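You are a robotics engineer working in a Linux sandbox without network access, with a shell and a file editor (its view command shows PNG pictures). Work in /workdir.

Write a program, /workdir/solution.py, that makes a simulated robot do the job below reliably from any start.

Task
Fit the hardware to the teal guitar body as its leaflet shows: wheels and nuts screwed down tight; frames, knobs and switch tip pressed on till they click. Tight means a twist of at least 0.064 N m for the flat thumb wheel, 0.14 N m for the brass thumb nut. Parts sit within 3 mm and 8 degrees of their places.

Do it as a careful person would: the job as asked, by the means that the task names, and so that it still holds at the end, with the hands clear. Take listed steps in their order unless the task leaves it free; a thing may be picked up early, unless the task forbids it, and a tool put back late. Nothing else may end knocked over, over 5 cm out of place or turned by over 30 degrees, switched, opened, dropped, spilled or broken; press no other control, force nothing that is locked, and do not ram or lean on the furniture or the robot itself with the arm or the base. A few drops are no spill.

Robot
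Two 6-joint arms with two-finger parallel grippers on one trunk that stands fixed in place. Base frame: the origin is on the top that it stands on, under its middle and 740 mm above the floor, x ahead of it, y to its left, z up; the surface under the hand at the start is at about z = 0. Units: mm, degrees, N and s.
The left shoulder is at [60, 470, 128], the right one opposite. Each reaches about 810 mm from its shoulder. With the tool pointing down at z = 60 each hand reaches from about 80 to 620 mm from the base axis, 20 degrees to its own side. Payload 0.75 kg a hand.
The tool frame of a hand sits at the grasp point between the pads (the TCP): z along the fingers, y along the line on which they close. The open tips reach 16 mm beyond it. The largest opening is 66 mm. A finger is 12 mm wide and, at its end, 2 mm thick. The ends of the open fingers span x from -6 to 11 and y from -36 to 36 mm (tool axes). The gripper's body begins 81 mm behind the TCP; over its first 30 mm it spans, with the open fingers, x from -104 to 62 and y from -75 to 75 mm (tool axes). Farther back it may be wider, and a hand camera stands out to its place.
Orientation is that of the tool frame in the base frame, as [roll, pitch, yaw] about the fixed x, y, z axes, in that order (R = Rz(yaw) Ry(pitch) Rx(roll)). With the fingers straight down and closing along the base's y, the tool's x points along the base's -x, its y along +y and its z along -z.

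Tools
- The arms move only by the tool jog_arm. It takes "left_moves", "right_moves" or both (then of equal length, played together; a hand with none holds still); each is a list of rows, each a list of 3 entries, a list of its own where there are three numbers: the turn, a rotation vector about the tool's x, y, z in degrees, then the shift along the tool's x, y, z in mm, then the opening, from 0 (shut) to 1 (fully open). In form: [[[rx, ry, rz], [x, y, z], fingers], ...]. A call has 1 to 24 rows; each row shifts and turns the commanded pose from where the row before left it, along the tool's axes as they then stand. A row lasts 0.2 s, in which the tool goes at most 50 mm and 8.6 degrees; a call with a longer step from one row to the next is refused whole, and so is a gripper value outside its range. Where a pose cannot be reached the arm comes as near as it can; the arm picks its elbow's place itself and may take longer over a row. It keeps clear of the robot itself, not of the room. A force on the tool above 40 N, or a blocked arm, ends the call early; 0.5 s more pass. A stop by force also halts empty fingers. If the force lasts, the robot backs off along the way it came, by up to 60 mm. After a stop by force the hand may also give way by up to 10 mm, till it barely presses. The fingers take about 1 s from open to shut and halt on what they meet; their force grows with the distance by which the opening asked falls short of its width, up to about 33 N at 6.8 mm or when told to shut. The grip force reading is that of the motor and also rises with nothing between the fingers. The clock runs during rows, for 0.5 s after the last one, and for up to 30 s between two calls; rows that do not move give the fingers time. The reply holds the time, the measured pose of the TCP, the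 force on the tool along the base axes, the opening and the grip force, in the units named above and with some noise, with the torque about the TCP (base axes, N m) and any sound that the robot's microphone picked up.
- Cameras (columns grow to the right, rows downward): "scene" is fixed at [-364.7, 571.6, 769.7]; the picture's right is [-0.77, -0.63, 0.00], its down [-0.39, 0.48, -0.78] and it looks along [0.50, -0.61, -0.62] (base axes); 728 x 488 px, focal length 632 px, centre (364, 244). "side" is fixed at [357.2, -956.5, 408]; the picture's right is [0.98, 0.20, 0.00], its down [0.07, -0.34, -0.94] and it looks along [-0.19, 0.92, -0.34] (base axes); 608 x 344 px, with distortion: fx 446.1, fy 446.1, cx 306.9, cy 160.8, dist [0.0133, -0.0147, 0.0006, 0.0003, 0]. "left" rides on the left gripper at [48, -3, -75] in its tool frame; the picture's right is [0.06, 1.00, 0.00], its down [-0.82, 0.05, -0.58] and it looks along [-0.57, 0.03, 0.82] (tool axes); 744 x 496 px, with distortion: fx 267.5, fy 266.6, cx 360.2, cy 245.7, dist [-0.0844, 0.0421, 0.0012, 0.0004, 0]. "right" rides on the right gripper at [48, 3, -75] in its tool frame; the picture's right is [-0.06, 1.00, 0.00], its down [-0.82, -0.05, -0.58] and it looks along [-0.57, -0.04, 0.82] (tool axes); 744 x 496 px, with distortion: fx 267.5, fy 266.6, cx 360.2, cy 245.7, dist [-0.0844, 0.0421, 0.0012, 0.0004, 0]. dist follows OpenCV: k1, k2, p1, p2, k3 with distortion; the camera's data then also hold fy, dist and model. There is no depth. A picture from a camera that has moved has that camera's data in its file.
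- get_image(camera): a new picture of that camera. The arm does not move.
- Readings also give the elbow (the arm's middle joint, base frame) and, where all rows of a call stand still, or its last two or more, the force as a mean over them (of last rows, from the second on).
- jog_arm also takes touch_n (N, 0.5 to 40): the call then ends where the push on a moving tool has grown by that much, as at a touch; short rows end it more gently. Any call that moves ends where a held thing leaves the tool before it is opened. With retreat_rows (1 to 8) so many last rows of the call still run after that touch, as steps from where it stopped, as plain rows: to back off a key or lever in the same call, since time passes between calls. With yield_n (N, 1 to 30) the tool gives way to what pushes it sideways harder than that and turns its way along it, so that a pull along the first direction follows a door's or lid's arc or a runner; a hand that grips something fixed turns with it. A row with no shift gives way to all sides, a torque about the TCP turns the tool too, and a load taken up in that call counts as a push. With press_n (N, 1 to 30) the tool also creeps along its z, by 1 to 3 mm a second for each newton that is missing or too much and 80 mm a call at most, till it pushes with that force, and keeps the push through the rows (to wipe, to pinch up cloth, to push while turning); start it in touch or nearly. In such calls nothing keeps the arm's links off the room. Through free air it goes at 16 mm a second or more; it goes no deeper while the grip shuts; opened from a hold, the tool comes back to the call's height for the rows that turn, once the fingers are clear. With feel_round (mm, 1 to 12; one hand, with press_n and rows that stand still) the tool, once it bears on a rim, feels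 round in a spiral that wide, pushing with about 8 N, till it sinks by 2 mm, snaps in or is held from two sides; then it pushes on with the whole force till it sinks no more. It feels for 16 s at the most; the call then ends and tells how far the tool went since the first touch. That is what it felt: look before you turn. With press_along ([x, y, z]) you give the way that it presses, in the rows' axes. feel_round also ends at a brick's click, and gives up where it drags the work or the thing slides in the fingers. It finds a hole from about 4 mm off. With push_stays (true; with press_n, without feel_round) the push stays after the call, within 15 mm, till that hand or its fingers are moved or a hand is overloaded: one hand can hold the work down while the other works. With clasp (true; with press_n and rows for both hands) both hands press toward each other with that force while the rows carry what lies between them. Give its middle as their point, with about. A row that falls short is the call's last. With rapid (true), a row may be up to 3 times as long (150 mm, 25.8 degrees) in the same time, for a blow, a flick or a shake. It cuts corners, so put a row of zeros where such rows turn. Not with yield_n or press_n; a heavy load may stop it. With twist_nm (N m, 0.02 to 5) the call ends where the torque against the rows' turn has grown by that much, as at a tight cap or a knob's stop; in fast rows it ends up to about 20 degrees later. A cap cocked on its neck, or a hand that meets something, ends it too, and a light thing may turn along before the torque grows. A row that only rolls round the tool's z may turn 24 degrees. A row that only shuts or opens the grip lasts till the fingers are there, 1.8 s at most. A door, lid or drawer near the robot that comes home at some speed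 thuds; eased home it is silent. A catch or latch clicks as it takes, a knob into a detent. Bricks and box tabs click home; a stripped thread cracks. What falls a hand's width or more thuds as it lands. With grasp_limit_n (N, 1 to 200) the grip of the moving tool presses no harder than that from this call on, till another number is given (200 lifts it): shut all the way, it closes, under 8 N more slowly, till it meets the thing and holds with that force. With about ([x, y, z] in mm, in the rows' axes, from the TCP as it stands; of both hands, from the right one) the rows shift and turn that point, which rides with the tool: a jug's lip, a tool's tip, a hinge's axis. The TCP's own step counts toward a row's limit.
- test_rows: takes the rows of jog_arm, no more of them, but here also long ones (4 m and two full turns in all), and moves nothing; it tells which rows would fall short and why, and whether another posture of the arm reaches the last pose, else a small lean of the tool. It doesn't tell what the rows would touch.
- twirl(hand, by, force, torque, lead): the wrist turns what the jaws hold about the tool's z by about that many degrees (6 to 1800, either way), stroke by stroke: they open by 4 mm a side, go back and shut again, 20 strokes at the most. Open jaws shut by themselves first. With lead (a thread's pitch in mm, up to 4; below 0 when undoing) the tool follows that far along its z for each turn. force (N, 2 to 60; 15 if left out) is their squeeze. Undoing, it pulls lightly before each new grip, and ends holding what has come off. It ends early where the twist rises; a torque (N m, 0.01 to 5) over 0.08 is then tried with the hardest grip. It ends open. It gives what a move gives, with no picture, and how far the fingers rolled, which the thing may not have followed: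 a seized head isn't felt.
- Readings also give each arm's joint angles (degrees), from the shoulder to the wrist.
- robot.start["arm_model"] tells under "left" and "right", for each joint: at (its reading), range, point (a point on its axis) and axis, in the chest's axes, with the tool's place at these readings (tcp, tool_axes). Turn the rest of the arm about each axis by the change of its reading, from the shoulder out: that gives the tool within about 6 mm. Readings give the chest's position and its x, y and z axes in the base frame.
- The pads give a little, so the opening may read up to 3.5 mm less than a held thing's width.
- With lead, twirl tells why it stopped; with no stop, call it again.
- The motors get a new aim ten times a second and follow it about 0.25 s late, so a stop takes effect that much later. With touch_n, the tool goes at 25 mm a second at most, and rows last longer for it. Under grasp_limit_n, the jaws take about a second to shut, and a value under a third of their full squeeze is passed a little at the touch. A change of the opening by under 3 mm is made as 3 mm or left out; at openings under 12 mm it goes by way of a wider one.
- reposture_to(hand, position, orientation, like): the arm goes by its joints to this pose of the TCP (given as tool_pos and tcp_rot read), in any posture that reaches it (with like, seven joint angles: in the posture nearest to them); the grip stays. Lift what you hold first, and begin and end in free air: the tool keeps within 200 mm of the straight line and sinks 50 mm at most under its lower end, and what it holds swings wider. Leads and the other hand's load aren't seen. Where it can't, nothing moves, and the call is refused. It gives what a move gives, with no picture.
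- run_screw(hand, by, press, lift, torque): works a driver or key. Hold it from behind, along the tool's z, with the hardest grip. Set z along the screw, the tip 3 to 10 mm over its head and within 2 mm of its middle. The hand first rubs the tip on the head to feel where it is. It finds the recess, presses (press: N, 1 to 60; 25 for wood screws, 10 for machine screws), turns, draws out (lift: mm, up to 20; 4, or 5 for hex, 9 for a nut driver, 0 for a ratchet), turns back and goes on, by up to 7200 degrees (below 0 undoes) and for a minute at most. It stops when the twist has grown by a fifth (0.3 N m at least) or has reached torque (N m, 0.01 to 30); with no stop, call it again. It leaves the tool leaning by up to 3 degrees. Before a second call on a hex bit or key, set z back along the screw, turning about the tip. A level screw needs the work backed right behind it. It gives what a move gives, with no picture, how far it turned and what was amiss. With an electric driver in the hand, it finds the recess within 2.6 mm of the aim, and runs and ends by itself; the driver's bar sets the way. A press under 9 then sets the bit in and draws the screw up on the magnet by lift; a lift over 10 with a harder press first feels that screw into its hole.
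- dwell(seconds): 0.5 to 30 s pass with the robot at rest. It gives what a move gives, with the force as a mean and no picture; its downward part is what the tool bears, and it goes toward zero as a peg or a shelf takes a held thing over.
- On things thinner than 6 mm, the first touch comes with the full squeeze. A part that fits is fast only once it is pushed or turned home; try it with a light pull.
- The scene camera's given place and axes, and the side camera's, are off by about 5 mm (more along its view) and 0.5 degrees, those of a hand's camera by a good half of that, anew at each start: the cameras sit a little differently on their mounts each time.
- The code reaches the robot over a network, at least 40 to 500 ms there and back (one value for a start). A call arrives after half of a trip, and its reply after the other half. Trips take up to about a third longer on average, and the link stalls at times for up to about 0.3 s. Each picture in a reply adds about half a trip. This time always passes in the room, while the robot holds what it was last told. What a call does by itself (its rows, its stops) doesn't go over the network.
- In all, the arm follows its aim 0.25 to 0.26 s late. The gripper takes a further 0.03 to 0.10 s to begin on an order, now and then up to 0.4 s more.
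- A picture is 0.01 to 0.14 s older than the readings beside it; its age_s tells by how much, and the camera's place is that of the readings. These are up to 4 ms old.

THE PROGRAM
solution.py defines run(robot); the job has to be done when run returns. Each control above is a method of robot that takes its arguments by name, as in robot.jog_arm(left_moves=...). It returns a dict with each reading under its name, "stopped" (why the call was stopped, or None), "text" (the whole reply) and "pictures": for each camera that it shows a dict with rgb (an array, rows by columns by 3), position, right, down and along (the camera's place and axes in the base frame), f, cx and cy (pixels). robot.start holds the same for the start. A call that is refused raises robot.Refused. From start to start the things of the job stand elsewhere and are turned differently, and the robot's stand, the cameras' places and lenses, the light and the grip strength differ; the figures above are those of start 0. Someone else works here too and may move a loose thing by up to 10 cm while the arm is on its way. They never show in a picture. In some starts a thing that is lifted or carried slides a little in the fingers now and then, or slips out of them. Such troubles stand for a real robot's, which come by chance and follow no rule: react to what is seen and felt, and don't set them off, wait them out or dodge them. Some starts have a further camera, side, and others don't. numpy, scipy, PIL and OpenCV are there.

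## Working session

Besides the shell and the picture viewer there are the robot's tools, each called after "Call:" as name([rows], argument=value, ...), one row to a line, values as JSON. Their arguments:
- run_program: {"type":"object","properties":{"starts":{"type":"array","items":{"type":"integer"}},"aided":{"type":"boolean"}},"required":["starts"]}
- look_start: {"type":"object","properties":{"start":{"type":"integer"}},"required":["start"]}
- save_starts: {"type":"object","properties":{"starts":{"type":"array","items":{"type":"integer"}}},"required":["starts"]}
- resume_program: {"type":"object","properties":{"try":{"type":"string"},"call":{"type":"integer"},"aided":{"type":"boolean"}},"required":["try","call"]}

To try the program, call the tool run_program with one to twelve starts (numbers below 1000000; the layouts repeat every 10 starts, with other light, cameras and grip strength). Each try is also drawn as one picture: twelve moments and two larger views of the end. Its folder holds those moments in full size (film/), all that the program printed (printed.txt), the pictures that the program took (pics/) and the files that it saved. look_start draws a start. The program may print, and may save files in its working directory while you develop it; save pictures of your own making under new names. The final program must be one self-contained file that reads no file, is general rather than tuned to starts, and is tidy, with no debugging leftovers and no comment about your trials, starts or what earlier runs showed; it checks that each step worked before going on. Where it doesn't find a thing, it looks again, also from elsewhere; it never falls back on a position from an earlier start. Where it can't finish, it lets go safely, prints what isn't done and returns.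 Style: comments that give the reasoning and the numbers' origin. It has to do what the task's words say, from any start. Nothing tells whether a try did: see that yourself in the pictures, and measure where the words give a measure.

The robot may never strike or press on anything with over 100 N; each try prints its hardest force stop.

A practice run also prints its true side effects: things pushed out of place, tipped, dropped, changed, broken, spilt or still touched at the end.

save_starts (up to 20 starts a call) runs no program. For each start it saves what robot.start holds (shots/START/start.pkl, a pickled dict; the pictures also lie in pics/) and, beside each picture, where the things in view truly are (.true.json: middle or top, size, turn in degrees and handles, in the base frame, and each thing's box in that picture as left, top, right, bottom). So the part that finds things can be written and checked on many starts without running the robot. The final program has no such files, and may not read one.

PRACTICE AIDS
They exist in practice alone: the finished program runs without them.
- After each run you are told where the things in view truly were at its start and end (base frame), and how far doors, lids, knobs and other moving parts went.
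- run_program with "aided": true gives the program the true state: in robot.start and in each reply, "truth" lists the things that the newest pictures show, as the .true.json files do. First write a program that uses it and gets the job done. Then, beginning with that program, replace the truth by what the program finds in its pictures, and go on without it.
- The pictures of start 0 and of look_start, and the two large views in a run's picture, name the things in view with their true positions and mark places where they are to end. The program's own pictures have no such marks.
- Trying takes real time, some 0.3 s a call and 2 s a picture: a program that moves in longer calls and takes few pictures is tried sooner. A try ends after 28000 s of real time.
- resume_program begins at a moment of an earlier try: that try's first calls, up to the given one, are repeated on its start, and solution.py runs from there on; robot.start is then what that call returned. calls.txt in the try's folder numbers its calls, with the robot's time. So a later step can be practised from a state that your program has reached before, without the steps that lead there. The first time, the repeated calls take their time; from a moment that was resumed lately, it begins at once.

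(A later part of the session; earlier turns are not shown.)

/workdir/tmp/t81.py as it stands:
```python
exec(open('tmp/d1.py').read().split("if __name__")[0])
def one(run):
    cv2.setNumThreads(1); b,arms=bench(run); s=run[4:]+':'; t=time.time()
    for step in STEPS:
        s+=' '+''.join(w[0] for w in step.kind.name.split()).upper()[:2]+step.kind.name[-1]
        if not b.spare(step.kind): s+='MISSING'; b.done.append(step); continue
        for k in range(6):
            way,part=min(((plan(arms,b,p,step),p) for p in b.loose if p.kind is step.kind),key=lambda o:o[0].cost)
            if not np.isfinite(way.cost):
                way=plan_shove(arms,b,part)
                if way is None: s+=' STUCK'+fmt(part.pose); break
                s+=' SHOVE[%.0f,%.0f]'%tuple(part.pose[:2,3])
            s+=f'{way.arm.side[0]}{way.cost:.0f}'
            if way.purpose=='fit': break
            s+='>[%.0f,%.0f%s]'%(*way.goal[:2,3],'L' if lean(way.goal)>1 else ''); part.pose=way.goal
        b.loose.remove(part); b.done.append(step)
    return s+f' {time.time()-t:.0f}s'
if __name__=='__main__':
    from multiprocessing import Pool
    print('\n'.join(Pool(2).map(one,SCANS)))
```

```bash
cd /workdir && sed -n 300,570p src/7_find.py
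```

```text
        poses = [shift(z=z) @ centre @ turn(2, yaw * DEG) @ inv(centre) @ T for yaw in fan]
        starts += search([picture], kind.shape, poses, grid((reach, 0.8), (reach, 0.8), (0, 1)), keep=5)
    best = max((refit(start, 0.01) for start in starts), key=merit)
    if len(floors) > 1 and best.support < 0.75:
        tilted = max((refit(start, 0.2) for start in starts), key=merit)
        return tilted if merit(tilted) > merit(best) + 0.15 else best
    return best


def squared(kind, grip):
    """A part's pose in the tool's axes once the jaws have squared it up and centred it."""
    centre, axes = middle(kind, grip), grip[:3, :3].T
    across = max([*axes, *-axes], key=lambda axis: axis[1])
    if kind.spins == ROUND:
        across = (0, 1, 0) - axes[2, 1] * axes[2]
    righting = Rotation.align_vectors([(0, 1, 0)], [across])[0].as_matrix()
    return pose(righting, centre * (1, 0, 1)) @ shift(*-centre) @ grip


def spot_in_hand(pictures, kind, grip):
    """Fit a held part, in the tool's axes.  It can only slide down, or turn about the closing line."""
    down = -pictures[-1].tool[2, :3]
    pads = shift(*PAD) @ turn(1, np.arctan2(down[0], down[2]))
    pictures = [copy(picture) for picture in pictures]
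    for picture in pictures:
        picture.camera = picture.arm.mount
    spread = np.array([0.7, 0.3, 1.6, 0.015, 0.03, 0.1 if kind is PICKGUARD else 0.015])
    spread /= np.sqrt(len(pictures))   # they all show it from one side, and so err alike
    best = fit(pictures, kind.shape, grip, spread, pivot=pads)
    if best.support < 0.9:
        poses = [pads @ turn(1, a * DEG) @ inv(pads) @ grip for a in range(-24, 25, 4)]
        far = max((fit(pictures, kind.shape, T, spread * (2, 1, 1, 1, 3, 1), pivot=pads)
                   for T in search(pictures, kind.shape, poses, grid((9, 0.7), (0, 1), (9, 0.7)))),
                  key=lambda f: f.support)
        if far.support > best.support + max(0.08, 0.4 * (1 - best.support)):
            best = far
    if kind.shape is PICKUP:
        # Glare shifts the rounded edges of a cover by up to 2 mm; the poles in its top are sharp.
        return best._replace(pose=fit(pictures, POLES, best.pose, spread, (), (3, 2, 1.5), pads).pose)
    return best


def spot_seated(picture, step, place, others):
    """Fit a part at its place: home, or caught higher up, level or tipped."""
    kind, heights = step.kind, np.arange(0, step.entry - step.seat + 2, 3)
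    home = fit([picture], kind.shape, place, (1, 1, 2, 0.04, 0.04, 0.03), others)
    if home.support > 0.9 * kind.clarity:
        return home
    angles = (-16, -8, 8, 16) if kind.height < kind.width else ()   # a tall part would have toppled
    tips = [np.eye(4)] + [turn(axis, angle * DEG) for axis in (0, 1) for angle in angles]
    poses = [shift(z=z) @ place @ tip for z in heights for tip in tips]
    caught = max((fit([picture], kind.shape, T, (2, 2, 2, 0.1, 0.1, 0.05), others)
                  for T in search([picture], kind.shape, poses, grid((4, 1), (4, 1), (0, 1)), keep=5)),
                 key=lambda f: f.support)
    return caught if caught.support > home.support + 0.15 else home


def spot_body(picture, body, fitted, others, reach=0):
    """Fit the body near a pose.  fitted are the parts on it, in its axes; others may hide some of it."""
    # From close by little of the outline shows, and that alone would let the fit slide along it.
    whole, starts = Assembly(BODY, fitted), [body]
    if reach:
        starts += search([picture], whole, [body @ turn(2, a * DEG) for a in range(-4, 5)],
                         grid((reach, 1), (reach, 1), (0, 1)), blur=1.5, keep=2)
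    return max((fit([picture], whole, T, (3, 3, 2, 0.01, 0.01, 0.02), others, (5, 3, 2, 1.5))
                for T in starts), key=lambda f: f.support)


def spot_body_roughly(picture, start, others=()):
    return fit([picture], BODY, start, [10] * 3 + [0.07] * 3, others, (16, 12, 8, 5, 3, 2, 1.5))


def disc(radius, at):
    return along_circle(radius, 0, at)[0][:, :2]


class Part:
    def __init__(self, kind, pose):
        self.kind, self.pose = kind, pose


class Bench:
    """What is known to be where."""

    def __init__(self, arms, body):
        self.body, self.loose, self.done, self.racks = body, [], [], {}
        self.doubted = []     # the parts that seemed to be somewhere from afar, but not from close by
        self.missed = []      # the tool poses from which the hand failed to see or to take a part
        self.fallen = {}      # the kinds of which one has gone missing, and the points at which it did
        # Till the leaflet has been found, all the bench behind the guitar is left alone.
        self.card, self.card_margin = standing(*apply(body, (175, 60, 0))[:2], 0), 90
        angles = (np.arange(8) + 0.5) * np.pi / 4
        octagon = 110 * np.c_[np.cos(angles), np.sin(angles)]
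        # The robot's trunk and the arms' feet, and the other jobs that lie left and right of this one.
        self.fixtures = [(75, disc(48, (0, 0))), (500, disc(30, (-15, 0))),
                         (40, rectangle(1000, 400, (300, 675))), (300, rectangle(300, 400, (660, 700))),
                         (100, rectangle(1000, 300, (300, -750)))]
        for arm in arms:
            self.fixtures += [(14, octagon + arm.shoulder[:2]), (300, disc(66, arm.shoulder[:2]))]

    def seat(self, step, body=None):
        return (self.body if body is None else body) @ standing(*step.at, step.seat, step.yaw)

    def fitted(self, body=None, without=None):
        return [(step.kind.shape, self.seat(step, body)) for step in self.done if step is not without]

    def spare(self, kind):
        return [part for part in self.loose if part.kind is kind]

    def doubts(self, kind, T):
        return sum(part.kind is kind and norm(middle(kind, T) - middle(kind, part.pose)) < 10
                   for part in self.doubted)

    def mistrust(self, tools):
        """A cost for each of an array of tool poses, so that a failed grip is next tried from elsewhere."""
        return 5.0 * sum((1 - apart(tools, T) / (40 * DEG)).clip(0) for T in self.missed)

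    def over_mat(self, points, margin):
        return np.all(np.abs(apply(inv(self.body), points)[..., :2] - MAT_MIDDLE) - margin < MAT_REACH, -1)

    def bare(self, terrain, points):
        """Whether there is nothing but wood round some points; at the mat's edge a part is hard to see."""
        return not (terrain.at(terrain.wide, points).any() or self.over_mat(points, 12).any())

    def slab(self):
        return BODY_HEIGHT, apply(self.body, body_outline(6)[0])[:, :2]

    def things(self, without=None):
        loose = [(part.kind.shape, part.pose) for part in self.loose if part is not without]
        return [(BODY, self.body)] + self.fitted() + loose

    def terrain(self, without=None, racks=True):
        things = self.things(without)
        things += [(rack if racks else Shape(rack.solids[:1]), T) for rack, T in self.racks.items()]
        found = [column for thing in things for column in columns(*thing)]
        found.append(self.slab())
        # The leaflet leans back as a staircase; the wall stands 400 mm behind the body's origin.
        for depth in range(0, 160, 10):
            strip = rectangle(200 - depth, CARD_WIDTH + 2 * self.card_margin, (100 + depth / 2, 0))
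            outline = apply(self.card, np.c_[strip, np.zeros(4)])[:, :2]
            found.append(((depth + 15) * np.tan(CARD_SLOPE), outline))
        found.append((500, rectangle(400, 1800, (self.body[0, 3] + 600, 0))))
        return Terrain(self.fixtures + found)

    def find_card(self, pictures):
        starts = [self.card @ turn(2, yaw * DEG) @ turn(1, -CARD_SLOPE) for yaw in np.arange(-9, 10, 1.5)]
        best = max((fit(pictures, CARD, T, (20, 20, 2, 0.003, 0.003, 0.1), (), (8, 5, 3, 2), shift(*T[:3, 3]))
                    for T in search(pictures, CARD, starts, grid((75, 3), (120, 3), (0, 1)), blur=2.5)),
                   key=lambda f: f.support)
        if best.support > 0.35:
            self.card, self.card_margin = standing(*best.pose[:2, 3], 0, heading(best.pose)), 10

    def floors(self, part):
        """The heights at which a part may lie: at a rack it may be beside it, on its board or perched."""
        floor, terrain = underside(part.kind, part.pose), self.terrain(without=part, racks=False)
        rims = apply(part.pose, corner_points(part.kind.shape))
        heights = [z for z in {0, BOARD, BOARD + part.kind.perch}
                   if terrain.at(terrain.offers(min(z, BOARD)), rims).any() and abs(z - floor) < 9]
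        return heights or [floor]

    def missing(self, kind):
        return sum(step.kind is kind and step not in self.done for step in STEPS) - len(self.spare(kind))

    def find_parts(self, pictures, last_resort=False):
        """Find the racks in the pictures, and add the missing parts that they show to the loose ones."""
        if not pictures:
            return
        for part in list(self.loose):
            # One that someone has moved, or that a finger has pushed aside, is found anew.
            _, support, fits = appraise(pictures, part.kind.shape, part.pose)
            if len(fits) > 2 and support < 0.55 * part.kind.clarity:
                note('   gone', part.kind.name, fmt(part.pose), round(support / part.kind.clarity, 2))   #D
                self.loose.remove(part)
        mosaic = Mosaic(pictures)
        for rack in (WHEEL_RACK, RING_RACK):
            self.find_rack(rack, mosaic)
        # From afar a true part mostly has three quarters of its clarity or more, other things about 0.6.
        # As a last resort those get a close look too.
        for odd, least in [(False, 0.68), (True, 0.68)] + [(False, 0.58)] * last_resort:
            for kind in KINDS:
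                if self.missing(kind) > 0:
                    self.find_kind(kind, mosaic, odd, least)

    def find_rack(self, rack, mosaic):
        terrain = self.terrain(racks=False)
        for T in mosaic.matches(rack, np.eye(4), np.pi, lambda at: terrain.at(terrain.heights, at) < 25, 2):
            T, support, _ = appraise(mosaic.pictures, rack, T)
            note('   rack', fmt(T), round(support, 2), len(_))   #D
            clear = np.median(terrain.at(terrain.near, apply(T, rack.solids[0].top[0]))) < 10
            if clear and support > (0.75 if rack in self.racks else 0.62):
                self.racks[rack] = standing(*T[:2, 3], 0, heading(T))
                return

    def known(self):
        """A height map of the posts and the known parts, grown by 5 mm: no other part can be in them."""
        parts = Terrain([column for thing in self.things() for column in columns(*thing)])
        return parts.grown(parts.heights, 5)

    def leaning(self, kind, pictures, point):
        """The merit and pose of a part that has fallen near a point, on whatever it leans."""
        things, terrain, found = self.things() + list(self.racks.items()), self.terrain(racks=False), []
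        mosaic = Mosaic([unexplained(picture, things) for picture in pictures])
        for T in mosaic.leaning_matches(kind, point, 6):
            T = settled(pictures, kind, T, things)
            if kind.shape is PICKUP:
                T = settled(pictures, kind, faces(pictures, kind, T), things)
            T, support, fits = appraise(pictures, kind.shape, T)
            merit = support / kind.clarity - 0.2 * self.doubts(kind, T) - 0.1 * max(3 - len(fits), 0) ** 2
            # It has to lie on something, and not in it.
            rims = apply(T, corner_points(kind.shape))
            gaps = rims[:, 2] - terrain.at(terrain.heights, rims)
            note('   leaning', kind.name, fmt(T), round(merit, 2), len(fits), 'gaps %.1f %.1f' % (np.percentile(gaps, 25), gaps.min()))   #D
            if np.percentile(gaps, 25) > -5 and gaps.min() < 12:
                found.append((merit, T))
        return max(found, key=lambda f: f[0], default=(0, None))

    def find_fallen(self, kind, pictures, point):
        """Find the missing parts in pictures from round the point at which one of this kind fell."""
        merit, T = self.leaning(kind, pictures, point) if pictures and kind is not SWITCH_TIP else (0, None)
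        before = self.spare(kind)
        self.find_parts(pictures)
        # Some slant can be read into any part, so it has to fit clearly better than lying flat does.
        flats = [part for part in self.spare(kind) if part not in before]
        rival = max((appraise(pictures, kind.shape, part.pose)[1] / kind.clarity for part in flats), default=0)
        if merit > max(0.8, rival + 0.1) and (flats or self.missing(kind)):
            self.loose = [part for part in self.loose if part not in flats] + [Part(kind, T)]

    def find_kind(self, kind, mosaic, odd, least):
        terrain, known, found = self.terrain(racks=False), self.known(), []
        bare = Terrain([self.slab()] + [columns(rack, T)[0] for rack, T in self.racks.items()])
        fall = max((point[2] for point in self.fallen.get(kind, [])), default=0)
        for rest, period, floor in rests(kind, odd, fall):
            allowed = (bare if floor in (BOARD, BODY_HEIGHT) else terrain).offers(floor)
            grounds = [floor]   # what may be under it
            if floor == BOARD and (len(self.racks) < 2 or underside(kind, rest) < 1):
                grounds.append(0)   # it is on a rack that has not been found, or half on one
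            if floor == BOARD and len(self.racks) < 2:
                allowed |= terrain.offers(0)
            # A part may lie on something as flat as the switch ring; what stands on a pot is a fitted knob.
            allowed &= known < floor + (3.5 if floor <= BODY_HEIGHT else 1.5)
            count = 14 if kind is SWITCH_TIP and not odd else 6   # the tip has few edges to stand out by
            poses = mosaic.matches(kind.shape, rest, period, lambda at: terrain.at(allowed, at), count)
            if kind.shape is PICKUP and odd:
                poses = [faces(mosaic.pictures, kind, T) for T in poses]
            elif kind is not SWITCH_TIP and lean(rest) > 45 * DEG:
                poses = [P for T in poses for P in headings(mosaic.pictures, kind, T)]
            for T in poses:
                T, support, fits = appraise(mosaic.pictures, kind.shape, T)
                merit = support / kind.clarity - 0.2 * max(self.doubts(kind, T) - 1, 0)
                if merit > least:
                    # Colours are judged against the wood, which a part that fell on the mat is far from.
                    on_mat = kind in self.fallen and kind.shape is not PICKUP and self.over_mat(T[:3, 3], 15)
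                    gap = 1.5 * teal_share(kind, fits) if on_mat else colour_gap(kind, fits)
                    # At a wrong height the pictures disagree about where it is.
                    scatter = norm(np.std([middle(kind, f.pose) for _, f in fits], 0))
                    # At a rack's edge both heights fit, and the rack's outline has to decide.
                    under = bare.at(bare.heights, apply(T, corner_points(kind.shape)))
                    merit -= 0.15 * (floor <= BOARD and BOARD * (np.mean(under > 0) > 0.3) not in grounds)
                    note('   cand', kind.name, fmt(T), round(merit, 2), round(gap, 2), round(scatter, 1), len(fits))   #D
                    found += [(merit - gap / 2 - scatter / 20, T)] if gap < 0.55 else []
        for _, T in sorted(found, key=lambda f: -f[0]):
            rims = apply(T, corner_points(kind.shape))
            # A frame's edges can pass for those of a pickup that lies across it.
            core = rims.mean(0) + (rims - rims.mean(0)) * (0.5 if kind.shape is PICKUP else 0)
            at_rims, at_core = terrain.at(known, [rims, core]) > rims[:, 2].min() + 4.5
            if self.missing(kind) > 0 and at_rims.mean() < 0.5 and not at_core.any():
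                self.loose.append(Part(kind, T))
                known = self.known()
```

```bash
cd /workdir && cat src/3_models.py; cat tmp/rp.py; cat tmp/t95.py
```

```text
# ---------------------------------------------------------------- the guitar
# All sizes were measured from hand-camera pictures.  The body's frame has its origin on the
# top face in the middle of the bridge cavity, y toward the neck and x toward the switch side.

BODY_HEIGHT = 42.0
MAT_MIDDLE, MAT_REACH = (0, 26), (157, 215)   # the dark mat under it, and half its size
OUTLINE = [
    (-34.6, 185.3), (-36.2, 184.3), (-39, 177.2), (-43, 163.8), (-47, 156.2), (-54.8, 160.3),
    (-58.9, 168.2), (-63.6, 177.8), (-72.9, 189.7), (-100.9, 187.7), (-112.8, 175.1),
    (-117.9, 159.4), (-120.8, 138.4), (-117.4, 107.8), (-109.3, 86.2), (-105.9, 63),
    (-114.9, 36.9), (-129.1, 18.5), (-143.9, -7.4), (-152.2, -38.1), (-153.2, -61.2),
    (-152.1, -83.5), (-146.9, -116.1), (-131, -141.1), (-109.9, -157.2), (-83, -170.8),
    (-57.2, -169.1), (-42.7, -162.2), (-9.6, -146), (17.6, -144), (37.9, -150.5),
    (70.4, -164.4), (88.9, -170), (108.3, -165.6), (123.6, -151.7), (134.6, -139.8),
    (148.2, -112.5), (149.8, -88.4), (148.4, -63.8), (146.6, -34.9), (129.4, 16.6),
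    (118.6, 32.6), (101.8, 60.8), (101.3, 89), (111.3, 110.2), (121, 130.7), (125.9, 161.9),
    (119.9, 192.9), (109.8, 214.8), (100.1, 222.8), (81.6, 224), (69.7, 214.5), (64.7, 201.1),
    (62.2, 191.3), (56.2, 177.1), (53, 174.6), (44.2, 178.4), (36.8, 185.8), (34.6, 187.9)]
NECK_POCKET = [(27.3, 186), (27.3, 127.8), (-27.3, 127.8), (-27.3, 186)]
NECK_CAVITY, BRIDGE_CAVITY = (0, 86), (0, 0)
CAVITY_DEPTH = 17.7
BRIDGE_POSTS = [(-37, -46), (37, -46)]
TAIL_STUDS = [(-41, -94), (41, -94)]
POTS = [(-90, 10), (-110, -36), (-107, -85), (-83, -130)]   # from the neck to the tail
GUARD_PINS = [(-68, 70), (-74, 134)]
SWITCH = (90, 156)

Post = namedtuple("Post", "base_radius shoulder radius top")
BRIDGE_POST = Post(6.0, 4.5, 2.45, 23.2)
TAIL_STUD = Post(7.5, 3.6, 2.9, 24.4)
POT = Post(6.6, 2.5, 2.95, 12.2)
GUARD_PIN = Post(7.0, 7.5, 3.0, 13.3)
SWITCH_LEVER = Post(6.0, 7.5, 2.15, 18.6)


def body_outline(step):
    knots = np.r_[0, np.cumsum(norm(np.diff(OUTLINE, axis=0), axis=1))]
    curve, t = CubicSpline(knots, OUTLINE), np.arange(4, knots[-1] - 4, step)
    directions = curve(t, 1) / norm(curve(t, 1), axis=1)[:, None]
    return np.c_[curve(t), 0 * t], np.c_[directions, 0 * t]


def body_shape():
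    marks = [body_outline(3.5), along_edges(NECK_POCKET, 0.0, 3.0, closed=False)]
    marks += [along_edges(rectangle(72, 40, at), 0.0, 3.0) for at in (NECK_CAVITY, BRIDGE_CAVITY)]
    solids = []
    for post, places in ((BRIDGE_POST, BRIDGE_POSTS), (TAIL_STUD, TAIL_STUDS), (POT, POTS),
                         (GUARD_PIN, GUARD_PINS), (SWITCH_LEVER, [SWITCH])):
        for at in places:
            # A base's wall mirrors the lacquer, so only its top rim makes a sure edge.
            if post is POT:
                a = np.arange(6) * np.pi / 3
                corners = at + post.base_radius * np.c_[np.cos(a), np.sin(a)]
                solids.append(Prism(corners, 0, post.shoulder, edges="top"))
            else:
                solids.append(Cylinder(post.base_radius, 0, post.shoulder, at, edges="top"))
            solids.append(Cylinder(post.radius, post.shoulder, post.top - 0.6, at, edges="sides"))
    return Shape(solids, marks)


BODY = body_shape()


# ---------------------------------------------------------------- the parts
# A part's frame has its origin in the middle of its underside, z up and y along its length.

def washer_shape(radius, height, hole, edges="top foot sides"):
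    return Shape([Cylinder(radius, 0, height, edges=edges)],
                 [along_circle(hole, height)], [along_circle(hole, 0)])


def plate_shape(corners, height, hole, holes, edges="top foot sides", marks=()):
    return Shape([Prism(corners, 0, height, edges)],
                 [along_circle(hole, height, at) for at in holes] + list(marks),
                 [along_circle(hole, 0, at) for at in holes])


def frame_shape():
    outer, inner, height = (47.2, 90), (39.6, 71.6), 9
    bars = [Prism(rectangle(3.8, 90, (side * 21.7, 0)), 0, height, "") for side in (-1, 1)]
    bars += [Prism(rectangle(47.2, 9.2, (0, side * 40.4)), 0, height, "") for side in (-1, 1)]
    return Shape(bars, [along_edges(rectangle(*size), z)
                        for size in (outer, inner) for z in (0, height)])


POLES = Shape([Prism(rectangle(37.5, 69.6), 0, 34, "")],
              [along_circle(2.35, 34, (x, y)) for x in (-9, 9) for y in np.linspace(-25.4, 25.4, 6)])
PICKUP = Shape([Prism(rectangle(37.5, 69.6), 0, 34)], POLES.marks)
FRAME = frame_shape()
WHEEL = washer_shape(9.5, 6, 2.85)
NUT = washer_shape(9.5, 11.7, 3.2)
RING = washer_shape(17.4, 3, 6.45, "top")
BRIDGE = plate_shape(rectangle(13.7, 89.7), 11, 3.2, [(0, -37), (0, 37)])
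TAILPIECE = plate_shape(rectangle(18.7, 103.7), 12, 3.7, [(0, -41), (0, 41)])
GUARD = plate_shape([(18.1, -50), (18.1, 50), (-10.9, 50), (-22.9, 35.7), (-13.1, -38), (-1.2, -50)],
                    3, 3.7, [(5.1, -30), (-0.9, 34)], "top")
KNOB = Shape([Cylinder(12.6, 0, 13), Cylinder(11, 13, 15.7, edges="top")], [], [along_circle(3.3, 0)])
TIP = Shape([Cylinder(6.3, 0, 16.5, edges="foot sides"),
             Cone(6.3, 16.5, 21, edges="top sides", top_radius=3.55)], [], [along_circle(2.3, 0)])

# width lies between the jaws and grip is the pads' height over the underside.  spins counts the
# turns about z that leave a part the same; a round one is tried in 24.  colour is what tint()
# gives for it, clarity is the share of its edges that a close picture shows as a rule, and perch
# is its height over the board of its rack.
Kind = namedtuple("Kind", "name shape width height grip spins colour clarity perch")
ROUND = 24
SILVER, BLACK, YELLOW = (0.4, 0.45), (-0.7, 0.45), (0.1, -0.6)
PICKGUARD = Kind("pickguard", GUARD, 36, 3, 2, 1, SILVER, 0.95, 8)
BLACK_TAILPIECE = Kind("tailpiece", TAILPIECE, 18.7, 12, 7.5, 2, BLACK, 0.85, 0)
SILVER_PICKUP = Kind("silver pickup", PICKUP, 37.5, 34, 27, 2, SILVER, 0.7, 0)
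BLACK_PICKUP = Kind("black pickup", PICKUP, 37.5, 34, 27, 2, BLACK, 0.85, 0)
CREAM_FRAME = Kind("pickup frame", FRAME, 47.2, 9, 8.5, 2, (-0.15, 0.05), 0.8, 0)
SILVER_BRIDGE = Kind("bridge", BRIDGE, 13.7, 14, 7.5, 2, SILVER, 0.85, 0)
SWITCH_RING = Kind("switch ring", RING, 34.8, 3, 3, ROUND, BLACK, 0.75, 8)
BLACK_KNOB = Kind("black knob", KNOB, 25.2, 15.7, 7.5, ROUND, BLACK, 0.72, 0)
GOLD_KNOB = Kind("gold knob", KNOB, 25.2, 15.7, 7.5, ROUND, YELLOW, 0.72, 0)
THUMB_WHEEL = Kind("thumb wheel", WHEEL, 19, 6, 4.5, ROUND, SILVER, 0.85, 6)
THUMB_NUT = Kind("thumb nut", NUT, 19, 11.7, 7, ROUND, YELLOW, 0.9, 0)
SWITCH_TIP = Kind("switch tip", TIP, 12.6, 21, 11, ROUND, (0.4, 0.25), 0.82, 0)
# Large things are sought first, as a small shape can match a piece of one.
KINDS = [PICKGUARD, BLACK_TAILPIECE, SILVER_PICKUP, BLACK_PICKUP, CREAM_FRAME, SILVER_BRIDGE,
         SWITCH_RING, BLACK_KNOB, GOLD_KNOB, THUMB_WHEEL, THUMB_NUT, SWITCH_TIP]

# A rack shows by its board.  That looks the same when turned round, so pegs are put at both ends.
BOARD = 6
WHEEL_RACK = Shape([Prism(rectangle(168, 105), 0, BOARD, "top")]
                   + [Cylinder(2.5, BOARD, 18, (x, y), "") for x in (-59, 0, 59) for y in (-27.5, 27.5)]
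                   + [Cylinder(2.5, BOARD, 18, (x, 0), "") for x in (-57, 57)])
RING_RACK = Shape([Prism(rectangle(190, 52), 0, BOARD, "top"), Prism(rectangle(158, 16), BOARD, 13, "")])

# The leaflet's card has its origin in the middle of its foot and x up its face.
CARD_WIDTH, CARD_LENGTH, CARD_SLOPE = 420, 304, 60 * DEG
CARD = Shape([Prism(rectangle(CARD_LENGTH, CARD_WIDTH, (CARD_LENGTH / 2, 0)), -1, 0, "top")])


# ---------------------------------------------------------------- the leaflet's steps
# Heights are of a part's underside over the body's top: entry where it first meets its post or
# cavity, rest where it stops without being pressed or turned, seat where it ends.

Step = namedtuple("Step", "kind at yaw entry rest seat finish")
ACROSS = np.pi / 2
STEPS = [
    Step(SILVER_PICKUP, NECK_CAVITY, ACROSS, 0, -CAVITY_DEPTH, -CAVITY_DEPTH, None),
    Step(BLACK_PICKUP, BRIDGE_CAVITY, ACROSS, 0, -CAVITY_DEPTH, -CAVITY_DEPTH, None),
    *[Step(CREAM_FRAME, at, ACROSS, 16.3, 1, 0, "press") for at in (NECK_CAVITY, BRIDGE_CAVITY)],
    *[Step(THUMB_WHEEL, at, 0, BRIDGE_POST.top, 7.5, 4.5, "screw") for at in BRIDGE_POSTS],
    Step(BLACK_TAILPIECE, (0, -94), ACROSS, TAIL_STUD.top, 3.6, 3.6, None),
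    Step(SILVER_BRIDGE, (0, -46), ACROSS, BRIDGE_POST.top, 10.3, 10.3, None),
    *[Step(THUMB_NUT, at, 0, TAIL_STUD.top, 21.6, 15.6, "screw") for at in TAIL_STUDS],
    Step(SWITCH_RING, SWITCH, 0, SWITCH_LEVER.shoulder, 0, 0, None),
    Step(PICKGUARD, (-73.1, 100), 0, GUARD_PIN.top, 7.5, 7.5, None),
    Step(SWITCH_TIP, SWITCH, 0, SWITCH_LEVER.top, 8.3, 7.5, "press"),
    *[Step(BLACK_KNOB, at, 0, POT.top, 3.3, 2.5, "press") for at in POTS[2:]],
    *[Step(GOLD_KNOB, at, 0, POT.top, 3.3, 2.5, "press") for at in POTS[:2]]]
exec(open('tmp/ld.py').read())
K={k.name:k for k in KINDS}
Arm.allows=lambda s,T:True
def replay(run,n):
    S=pickle.load(open(f'runs/{run}/s_{n:04d}.pkl','rb')); B,cal=pickle.load(open(f'runs/{run}/cal.pkl','rb')); arms=[]
    for side,off,m in cal: a=Arm(FakeRobot(2),side,[]); a.offsets=off; a.mount=m; arms.append(a)
    b=Bench(arms,S['body']); b.card,b.card_margin=S['card']; b.loose=[Part(K[k],T) for k,T in S['loose']]; b.doubted=[Part(K[k],T) for k,T in S['doubted']]
    b.done=[STEPS[i] for i in S['done']]; b.racks={r:T for r,T in zip((WHEEL_RACK,RING_RACK),S['racks']) if T is not None}; b.fallen={K[k]:v if isinstance(v,list) else [np.array([0,0,v])] for k,v in S['fallen'].items()}
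    kind=K[S['kind']]; truth=[t for t in S['truth'] if all(w in t['name'] for w in kind.name.split()) and ('frame' in t['name'])==(kind is CREAM_FRAME)]
    return b,arms,[picof(k) for k in S['pictures']],kind,truth
def searches(run): return sorted(int(f[-8:-4]) for f in glob.glob(f'runs/{run}/s_*.pkl'))
def first_after(run,n): return min(k for k in searches(run) if k>n)
def ts(truth): return ' '.join(f"T{t['centre']} yaw {t['yaw']} tilt {t['tilt']} z {t['foot_top_z']}" for t in truth).replace('.0','')
def views(P,at,items=(),r=80,n=5,size=300):
    out=[]
    for p in sorted(P,key=lambda p:norm(p.camera[:3,3]-at))[:n]:
        u,v=p.pixels(np.array([at],float))[0].astype(int); z=size/2/r
        big=np.pad(overlay(p,list(items),'',z),((size,size),(size,size),(0,0))); U,V=int(np.clip(u*z,0,744*z))+size//2,int(np.clip(v*z,0,496*z))+size//2
        out.append(big[V:V+size,U:U+size])
    return out+[np.zeros((size,size,3),np.uint8)]*(n-len(out))
exec(open('tmp/rp.py').read())
run='039_start185'; print(searches(run)); ims=[]
for n in searches(run)[1:3]:
    b,arms,P,kind,truth=replay(run,n); T=shift(386,191,0)
    T2,s,fits=appraise(P,kind.shape,T); print(n,len(P),'at truth',fmt(T2),s/kind.clarity,[round(f.support/kind.clarity,2) for _,f in fits],colour_gap(kind,fits),teal_share(kind,fits))
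    M=Mosaic(P); print([p[:2,3].round() for p in M.matches(kind.shape,np.eye(4),0,lambda at:np.ones(len(at),bool),10)])
    ims+=views(P,np.array([386,191,10]),[(kind.shape,T2)],r=30)+views(P,np.array([386,191,10]),[],r=30)
mont(ims,5)
```

```bash
cd /workdir && cat src/6_plan.py; (time python3 tmp/t81.py) > tmp/t81.out 2>&1 &
```

```text
# ---------------------------------------------------------------- room for the hand

def block(*ranges, step=20):
    axes = [np.linspace(a, b, int((b - a) / step) + 2) for a, b in ranges]
    return np.stack(np.meshgrid(*axes), -1).reshape(-1, 3)


# Behind the fingers (tool axes): their rail, the camera, the housing opposite it, the wrist.
HAND_POINTS = np.vstack([block((-45, 62), (-75, 75), (-111, -81)), block((36, 62), (-15, 15), (-81, -68)),
                         block((-104, -45), (-25, 25), (-111, -84)),
                         block((-125, -45), (-25, 25), (-160, -111), step=28),
                         block((-35, 35), (-35, 35), (-235, -111), step=40)])


def finger_points(opening):
    """The fingers are wedges that widen all round from a tip of 9 by 2 mm."""
    return np.array([(x, side * (opening / 2 + y), 16.2 - s)
                     for s in (0, 4, 9, 15, 22, 30, 40, 52, 66, 82)
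                     for x in np.linspace(-1 - 0.36 * s, 8 + 0.2 * s, 3)
                     for y in (0.1 * s, min(1.9 + 0.457 * s, 34)) for side in (-1, 1)])


def corner_points(shape):
    return np.vstack([rim[0] for solid in shape.solids for rim in (solid.top, solid.foot)])


def underside(kind, T):
    return apply(T, corner_points(kind.shape))[:, 2].min()


def middle(kind, T):
    return apply(T, (0, 0, kind.height / 2))


def columns(shape, T):
    """Height and plan outline of each of a shape's solids."""
    solids = [apply(T, np.vstack([solid.top[0], solid.foot[0]])) for solid in shape.solids]
    return [(p[:, 2].max(), cv2.convexHull(p[:, :2].astype(np.float32))[:, 0]) for p in solids]


class Terrain:
    """A height map of all that the hand has to stay above.

    Nothing on the bench overhangs, so from a pose that is clear the way straight up is too.
    """

    CELL, CORNER, SIZE = 2.0, np.array([-300, -900]), (600, 900)

    def __init__(self, columns):
        heights = np.zeros(self.SIZE, np.float32)
        for height, outline in sorted(columns, key=lambda column: column[0]):
            cv2.fillPoly(heights, [self.cells(np.asarray(outline))[:, ::-1].copy()], float(height))
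        # Things are grown by 2 mm for the fingers, which the camera guides, and by 10 mm for the rest.
        self.heights, self.near, self.wide = heights, self.grown(heights, 2), self.grown(heights, 10)

    def grown(self, heights, radius):
        n = 2 * int(radius / self.CELL) + 1
        return cv2.dilate(heights, cv2.getStructuringElement(cv2.MORPH_ELLIPSE, (n, n)))

    def cells(self, points):
        cells = np.round((points[..., :2] - self.CORNER) / self.CELL).astype(np.int32)
        return cells.clip(0, np.array(self.SIZE, np.int32) - 1)

    def at(self, heights, points):
        cells = self.cells(np.asarray(points))
        return heights[cells[..., 0], cells[..., 1]]

    def offers(self, floor):
        """A map of where there is something to lie on at this height, give or take 10 mm sideways."""
        return self.grown((np.abs(self.heights - floor) < 2.5).astype(np.uint8), 10) > 0

    def room(self, heights, poses, points):
        """For each of an array of poses, the least height of its points over a map."""
        rooms = []
        for some in np.array_split(poses, len(poses) // 500 + 1):
            placed = points @ some[:, :3, :3].transpose(0, 2, 1) + some[:, None, :3, 3]
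            rooms.append((placed[..., 2] - self.at(heights, placed)).min(1))
        return np.concatenate(rooms)


def raised(poses, heights):
    poses = poses.copy()
    poses[..., 2, 3] += heights
    return poses


def apart(tools, T):
    """The angle between each of an array of poses and T; infinite for those that are somewhere else."""
    traces = (tools[..., :3, :3] * T[:3, :3]).sum((-2, -1))
    near = norm(tools[..., :3, 3] - T[:3, 3], axis=-1) < 18
    return np.where(near, np.arccos(((traces - 1) / 2).clip(-1, 1)), np.inf)


def strain(arm, tools, rise=0):
    """How ill each of an array of poses suits the arm; infinite if it, or rise above it, is out of reach.

    Small steps are coarse with the elbow stretched or the wrist straight, and with the elbow
    folded the hand is close to the arm's own foot.
    """
    q = arm.angles(raised(tools, rise)) / DEG
    cost = ((55 - q[:, 2]).clip(0) / 22) ** 2 + ((35 - q[:, 4]).clip(0) / 15) ** 2
    cost += ((q[:, 2] - 135).clip(0) / 15) ** 2
    cost += (q[:, 5] / 400) ** 2 + ((np.abs(q[:, 0]) - 68).clip(0) / 6) ** 2
    reached = arm.reaches(tools, 3 * DEG) & arm.reaches(raised(tools, rise), 3 * DEG)
    return np.where(reached, cost, np.inf)


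def effort(arm, terrain, kind, tools, opening, rise):
    """The cost of working at each of an array of tool poses, and how far to stay above it.

    A slanting hand sees less well from where its camera is, and a crowded one may touch things.
    The fingertips keep 2.5 mm over what a part lies on, as they sink a little on shutting and
    would bear in its stead; a thin part leaves less room for that.
    """
    clearance = min(2.5, (kind.height - 2.5) / 2.6)
    cost, lift = np.full(len(tools), np.inf), np.zeros(len(tools))
    some = (tools[:, 2, 2] < -np.cos(58 * DEG)) & (np.abs(tools[:, 2, 1]) < np.sin(37 * DEG))
    cost[some] = strain(arm, tools[some], rise)
    some = np.isfinite(cost)
    T, fingers = tools[some], finger_points(opening)
    lift[some] = (clearance - terrain.room(terrain.near, T, fingers)).clip(0)
    crowding = (-1.5 - terrain.room(terrain.wide, T, fingers)).clip(0, 8)
    headroom = terrain.room(terrain.wide, T, HAND_POINTS) + lift[some]
    slant, roll = np.arccos((-T[:, 2, 2]).clip(-1, 1)) / DEG, np.arcsin(T[:, 2, 1]) / DEG
    cost[some] += ((slant / 25) ** 2 + (roll / 10) ** 2 + (-T[:, 2, 0]).clip(0)
                   + lift[some] / 10 + (lift[some] - MOST_LIFT).clip(0) ** 2 + crowding / 8
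                   + ((20 - headroom).clip(0) / 12) ** 2 + np.where(headroom < 6, np.inf, 0))
    return cost, lift


@lru_cache(None)
def grips(kind):
    """Tool poses in a part's axes: jaws across its width, at all slants about the closing line."""
    frames = [shift(z=kind.grip)] + [shift(z=kind.grip) @ turn(2, np.pi)] * (kind.spins == 1)
    if kind.shape is PICKUP:   # one that has fallen on its side is taken by its top and its underside
        frames += [shift(z=kind.height / 2) @ turn(1, side * np.pi / 2) for side in (-1, 1)]
    return np.array([frame @ turn(2, np.pi / 2) @ turn(1, pitch * DEG) @ DOWN @ shift(*-PAD)
                     for frame in frames for pitch in range(-180, 180, 5)])


# By how much the jaws are wider than a part: to take it, to let it go, and at the least.
OPEN_GAP, RELEASE_GAP, SHUT_GAP = 14, 9, 3
PICK_RISE = 40      # from this far above its grip the camera finds a part
HOVERS = (32, 18, 9)   # from these heights over its place the camera guides a held part
MOST_LIFT = 3.5     # any higher than its grip, the pads would hardly cover a part
# A part that lies at start is taken at the tool pose pick, with the jaws open to opening and a
# width of span between them.  purpose is "fit", "regrip" or "shove"; it is put down at goal.
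Transfer = namedtuple("Transfer", "cost arm start pick opening span goal purpose")


class Holds:
    """The ways to hold a part that lies at T: a row for each grip, a column for each of its spins."""

    def __init__(self, arm, terrain, kind, T, gap=OPEN_GAP, rise=PICK_RISE):
        self.kind, self.parts = kind, spun(kind, T)
        cost, lift = effort(arm, terrain, kind, self.tools.reshape(-1, 4, 4), kind.width + gap, rise)
        # The grip lies above a part's middle, so that upside down it leaves more to spare.
        cost[lift > MOST_LIFT + (T[2, 2] < -0.5) * (2 * kind.grip - kind.height)] = np.inf
        self.cost, self.lift = (a.reshape(-1, kind.spins).astype(np.float32) for a in (cost, lift))

    @property
    def tools(self):
        return self.parts[None] @ grips(self.kind)[:, None]


def transfer(kind, picks, places, purpose):
    """The best arm and grip, from each arm's holds where the part is and where it is to be."""
    totals = {arm: picks[arm].cost.min(1) + places[arm].cost.min(1) for arm in picks}
    arm = min(totals, key=lambda arm: totals[arm].min())
    here, there, grip = picks[arm], places[arm], totals[arm].argmin()
    i, j = here.cost[grip].argmin(), there.cost[grip].argmin()
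    pick = shift(z=max(here.lift[grip, i], there.lift[grip, j])) @ here.parts[i] @ grips(kind)[grip]
    return Transfer(totals[arm][grip], arm, here.parts[i], pick,
                    min(kind.width + OPEN_GAP, FULL_OPENING), kind.width, there.parts[j], purpose)


def spun(kind, T):
    """The pose T turned in every way that leaves the part the same."""
    return np.array([T @ turn(2, 2 * np.pi * i / kind.spins) for i in range(kind.spins)])


def resting(kind, tilt):
    """The pose of a part that is tilted so and set down with its middle over the origin."""
    T = tilt @ shift(z=-kind.height / 2)
    return shift(z=-underside(kind, T)) @ T


def lying(kind):
    """A round part on its side, or a pickup on its end: half way to being turned over."""
    return resting(kind, turn(0, np.pi / 2))


def free_spots(bench, terrain, kind):
    """Poses on the bare bench in which a part may be put down for a new grip."""
    yaws = np.arange(0, 2 * np.pi / kind.spins, 30 * DEG)
    rests = [turn(2, yaw) for yaw in yaws]
    if kind.shape is PICKUP or (kind.spins == ROUND and kind.height > 5):
        rests += [turn(2, yaw) @ lying(kind) for yaw in np.arange(12) * 30 * DEG]
    spots = [shift(x + 330, y) @ rest for x, y in grid((180, 60), (420, 60)) for rest in rests]
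    rims = corner_points(kind.shape) * 1.2
    return [T for T in spots if bench.bare(terrain, apply(T, rims))]


def onward_costs(stops, places):
    """The cost of the way to a part's place from each of many spots, by way of up to two others."""
    def by_grip(holds):
        return np.concatenate([each.cost.min(1) for each in holds.values()])

    costs, from_hand = np.array([by_grip(holds) for holds in stops]), by_grip(places)
    for _ in range(3):
        from_spot = (costs + from_hand).min(1)
        from_hand = np.minimum(from_hand, (costs + from_spot[:, None]).min(0) + DETOUR)
    return from_spot


def plan(arms, bench, part, step):
    """The next transfer of a part toward a step's place: straight there, or to a spot for a new grip."""
    kind, terrain, goal = part.kind, bench.terrain(without=part), bench.seat(step)

    def each(T, *options):
        return {arm: Holds(arm, terrain, kind, T, *options) for arm in arms}

    picks, places = each(part.pose), each(goal, SHUT_GAP, step.entry - step.seat + HOVERS[0])
    # The hand has to turn about a thread's axis.  A part twists out of a slanting grip when it is
    # pressed, and so does a pickup when it meets the rim of its cavity.
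    steepest = {"screw": 2, "press": 22, None: 32 if kind.shape is PICKUP else 90}[step.finish] * DEG
    for arm in arms:
        places[arm].cost[places[arm].tools[..., 2, 2] > -np.cos(steepest)] = np.inf
        picks[arm].cost[:] += bench.mistrust(picks[arm].tools)
        if kind is SWITCH_RING and RING_RACK in bench.racks and part.pose[2, 3] > BOARD + 4:
            # The ribs under the ring reach its rim, and jaws that caught them would lift the whole
            # rack.  They leave the most room for jaws that close across the rack.
            picks[arm].cost[:] += 30 * (picks[arm].tools[..., :3, 1] @ bench.racks[RING_RACK][:3, 0]) ** 2
    stops = None
    for _ in range(30):
        best = transfer(kind, picks, places, "fit")
        if best.cost > DETOUR + 1 and any(np.isfinite(here.cost).any() for here in picks.values()):
            stops = stops or [each(spot) for spot in free_spots(bench, terrain, kind)]
            for holds, onward in zip(stops, onward_costs(stops, places)):
                first = transfer(kind, picks, holds, "regrip")
                if first.cost + DETOUR + onward < best.cost:
                    best = first._replace(cost=first.cost + DETOUR + onward)
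        if not np.isfinite(best.cost) or best.arm.allows(best.pick):
            return best
        here = picks[best.arm]
        here.cost[apart(here.tools, best.pick) < 12 * DEG] = np.inf   # the robot itself is in the way
    return best._replace(cost=np.inf)


def pinches(kind, T):
    """Rough grips on a part, askew or off its middle: their cost, tool poses, opening and span."""
    z = max(apply(T, (0, 0, kind.grip))[2], middle(kind, T)[2])
    pieces = [kind.shape] + [Shape([bar]) for bar in kind.shape.solids if kind is CREAM_FRAME]
    slants = np.array([turn(2, flip) @ turn(1, pitch * DEG) @ DOWN @ shift(*-PAD)
                       for flip in (0, np.pi) for pitch in range(-55, 56, 5)])
    # A slanting finger passes beside the part for longer than it is wide: from first to last.
    fingers = np.array([apply(slant, finger_points(0)) for slant in slants])
    low = fingers[..., 0] * (z + fingers[..., 2] < apply(T, corner_points(kind.shape))[:, 2].max() + 2)
    first, last = low.min(1, keepdims=True) - 2, low.max(1, keepdims=True) + 2
    for piece in pieces:
        rims = apply(T, corner_points(piece))
        centre, size, angle = cv2.minAreaRect(rims[:, :2].astype(np.float32))
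        for yaw, (length, span) in ((angle, size), (angle + 90, size[::-1])):
            # Jaws that shut askew turn the part square.
            for askew in np.array([0, -18, 18, -27, 27, -35, 35, -45, 45, -55, 55]) * DEG:
                for along in (0, -0.25, 0.25, -0.4, 0.4) if length > 40 else (0, -0.25, 0.25):
                    at = standing(*centre, z, yaw * DEG) @ shift(along * length) @ turn(2, askew)
                    x, y, _ = apply(inv(at), rims).T
                    widths = 2 * (np.abs(y) * ((x > first) & (x < last))).max(1)
                    openings = 3 * np.ceil((widths.clip(span) + RELEASE_GAP) / 3)
                    for opening in np.unique(openings[openings <= FULL_OPENING]):
                        yield 8 * askew ** 2 + 4 * abs(along), at @ slants[openings == opening], opening, span


def on_guitar(kind, T):
    """Whether a part lies on the guitar: the racks are lower than this, and its neck pocket is higher."""
    return underside(kind, T) > 20


def shoves(bench, terrain, kind, T):
    """The ways to move a pinched part from T: arrays of displacements, each with a cost."""
    rims = corner_points(kind.shape)
    if on_guitar(kind, T):   # it would tip over an edge, so it is lifted down to the bench
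        down = shift(*-middle(kind, T)[:2], -underside(kind, T))
        for x, y, yaw in grid((180, 60), (420, 60), (90 * DEG, 45 * DEG)):
            move = standing(x + 330, y, 0, yaw) @ down
            if bench.bare(terrain, apply(move @ T, 1.3 * rims)):
                yield move[None], abs(yaw)
        return
    for step in grid((140, 20), (140, 20), (0, 1)):
        way = np.array([shift(*s * step) for s in np.linspace(0, 1, 21)])
        if (30 < norm(step) < 150 and terrain.room(terrain.near, way[3:] @ T, rims).min() > -3
                and terrain.room(terrain.wide, way[-1:] @ T, rims)[0] > -3):
            # The mat's edge stops a part that is drawn against it.
            before, after = (bench.over_mat(apply(move @ T, rims), 3).sum() for move in way[[0, -1]])
            yield way, norm(step) / 50 + 100 * (after > before)


def plan_shove(arms, bench, part):
    """For a part that no proper grip fits: pinch it and move it to a better spot."""
    kind, terrain, start = part.kind, bench.terrain(without=part), part.pose
    options = []
    for price, tools, opening, span in pinches(kind, start):
        for arm in arms:
            cost, lift = effort(arm, terrain, kind, tools, opening, PICK_RISE)
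            picks, cost = raised(tools, lift), cost + price + bench.mistrust(tools)
            options += [Transfer(cost[i], arm, start, picks[i], opening, span, None, "shove")
                        for i in np.nonzero(np.isfinite(cost) & (lift < MOST_LIFT))[0]]
    spots = []
    for way, price in shoves(bench, terrain, kind, start):
        ease = min(Holds(arm, terrain, kind, way[-1] @ start).cost.min() for arm in arms)
        # If it cannot be taken there either, it had best get away from the trunk.
        spots.append((min(ease, 70 - (way[-1] @ start)[0, 3] / 10) + price, way))
    spots.sort(key=lambda spot: spot[0])
    for option in sorted(options, key=lambda option: option.cost)[:300:5]:
        for _, way in spots if option.arm.allows(option.pick) else []:
            tools = way @ option.pick
            cost, lift = effort(option.arm, terrain, kind, tools, option.opening, PICK_RISE)
            if np.isfinite(cost).all() and lift.max() < MOST_LIFT and option.arm.allows(tools[-1]):
                return option._replace(goal=way[-1] @ start)
    return None


DETOUR = 3.0                    # the cost of putting a part down and taking it up again
TRAVEL_HEIGHT = 90              # 20 mm over the tallest of the guitar's hardware
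SIGHT = np.array([-0.33, 0, 0.944])   # tool axes; toward the part of the picture that the fingers leave free


def viewpoint(arm, terrain, point, distance, yaw, pitch=0.0):
    """A tool pose from which the camera sees the point, as near as may be to a yaw and pitch."""
    turns = grid((180 * DEG, 15 * DEG), (40 * DEG, 10 * DEG))
    tools = np.array([turn(2, yaw + a) @ turn(1, pitch + b) @ DOWN for a, b in turns])
    tools[:, :3, 3] = point - tools[:, :3, :3] @ (arm.mount[:3, 3] + distance * SIGHT)
    cost = strain(arm, tools) / 4 + ((turns / (40 * DEG, 20 * DEG)) ** 2).sum(1)
    room = terrain.room(terrain.wide, tools, np.vstack([HAND_POINTS, finger_points(arm.opening)]))
    cost[room < 25] = np.inf
    for i in np.argsort(cost)[:12]:
        if np.isfinite(cost[i]) and arm.allows(tools[i]):
            return tools[i]
    raise NoWay("the camera cannot get to see it")


def parking(arm):
    """Out of the other hand's way and clear of the work, near to where the hands start."""
    return standing(300, 380 * np.sign(arm.shoulder[1]), 220) @ DOWN


def travel(arm, terrain, T, load=np.zeros((0, 3))):
    """Go up, swing over and come down at T.  load has the points of a held part, in tool axes."""
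    points = np.vstack([HAND_POINTS, finger_points(arm.opening), load])
    margin = np.array([0, 2, 6, 2, 4, 0]) * DEG

    def overhead(P):
        lack = max(TRAVEL_HEIGHT - apply(P, points)[:, 2].min(), 0)
        options = raised(np.array([P] * 11), np.linspace(lack, 0, 11))
        return options[np.argmax(np.r_[arm.reaches(options[:-1], margin), True])]

    up, over = overhead(arm.tool), overhead(T)
    first, last, park = arm.inverse(np.array([up, over, parking(arm)]))
    midway = arm.forward((first + last) / 2)
    # Near the leaflet there may be no room for the hand to roll; at its parking place there is.
    aside = [arm.forward(np.r_[park[:5], q[5]]) for q in (first, last)]
    for stops in ([], [shift(z=40) @ midway], [shift(z=90) @ midway], [parking(arm)], aside):
        q = arm.inverse(np.array([up] + stops + [over]))
        way = np.array([arm.forward(p) for a, b in zip(q, q[1:]) for p in np.linspace(a, b, 30)])
        room = terrain.room(terrain.wide, way, points)
        if room.min() > min(12, room[0] - 1, room[-1] - 1) and all(arm.reaches(P) for P in stops):
            arm.follow(arm.line(up, 30) + stops + [over] + arm.line(T, 30, over))
            return
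    raise NoWay("the hand has no clear way")
```

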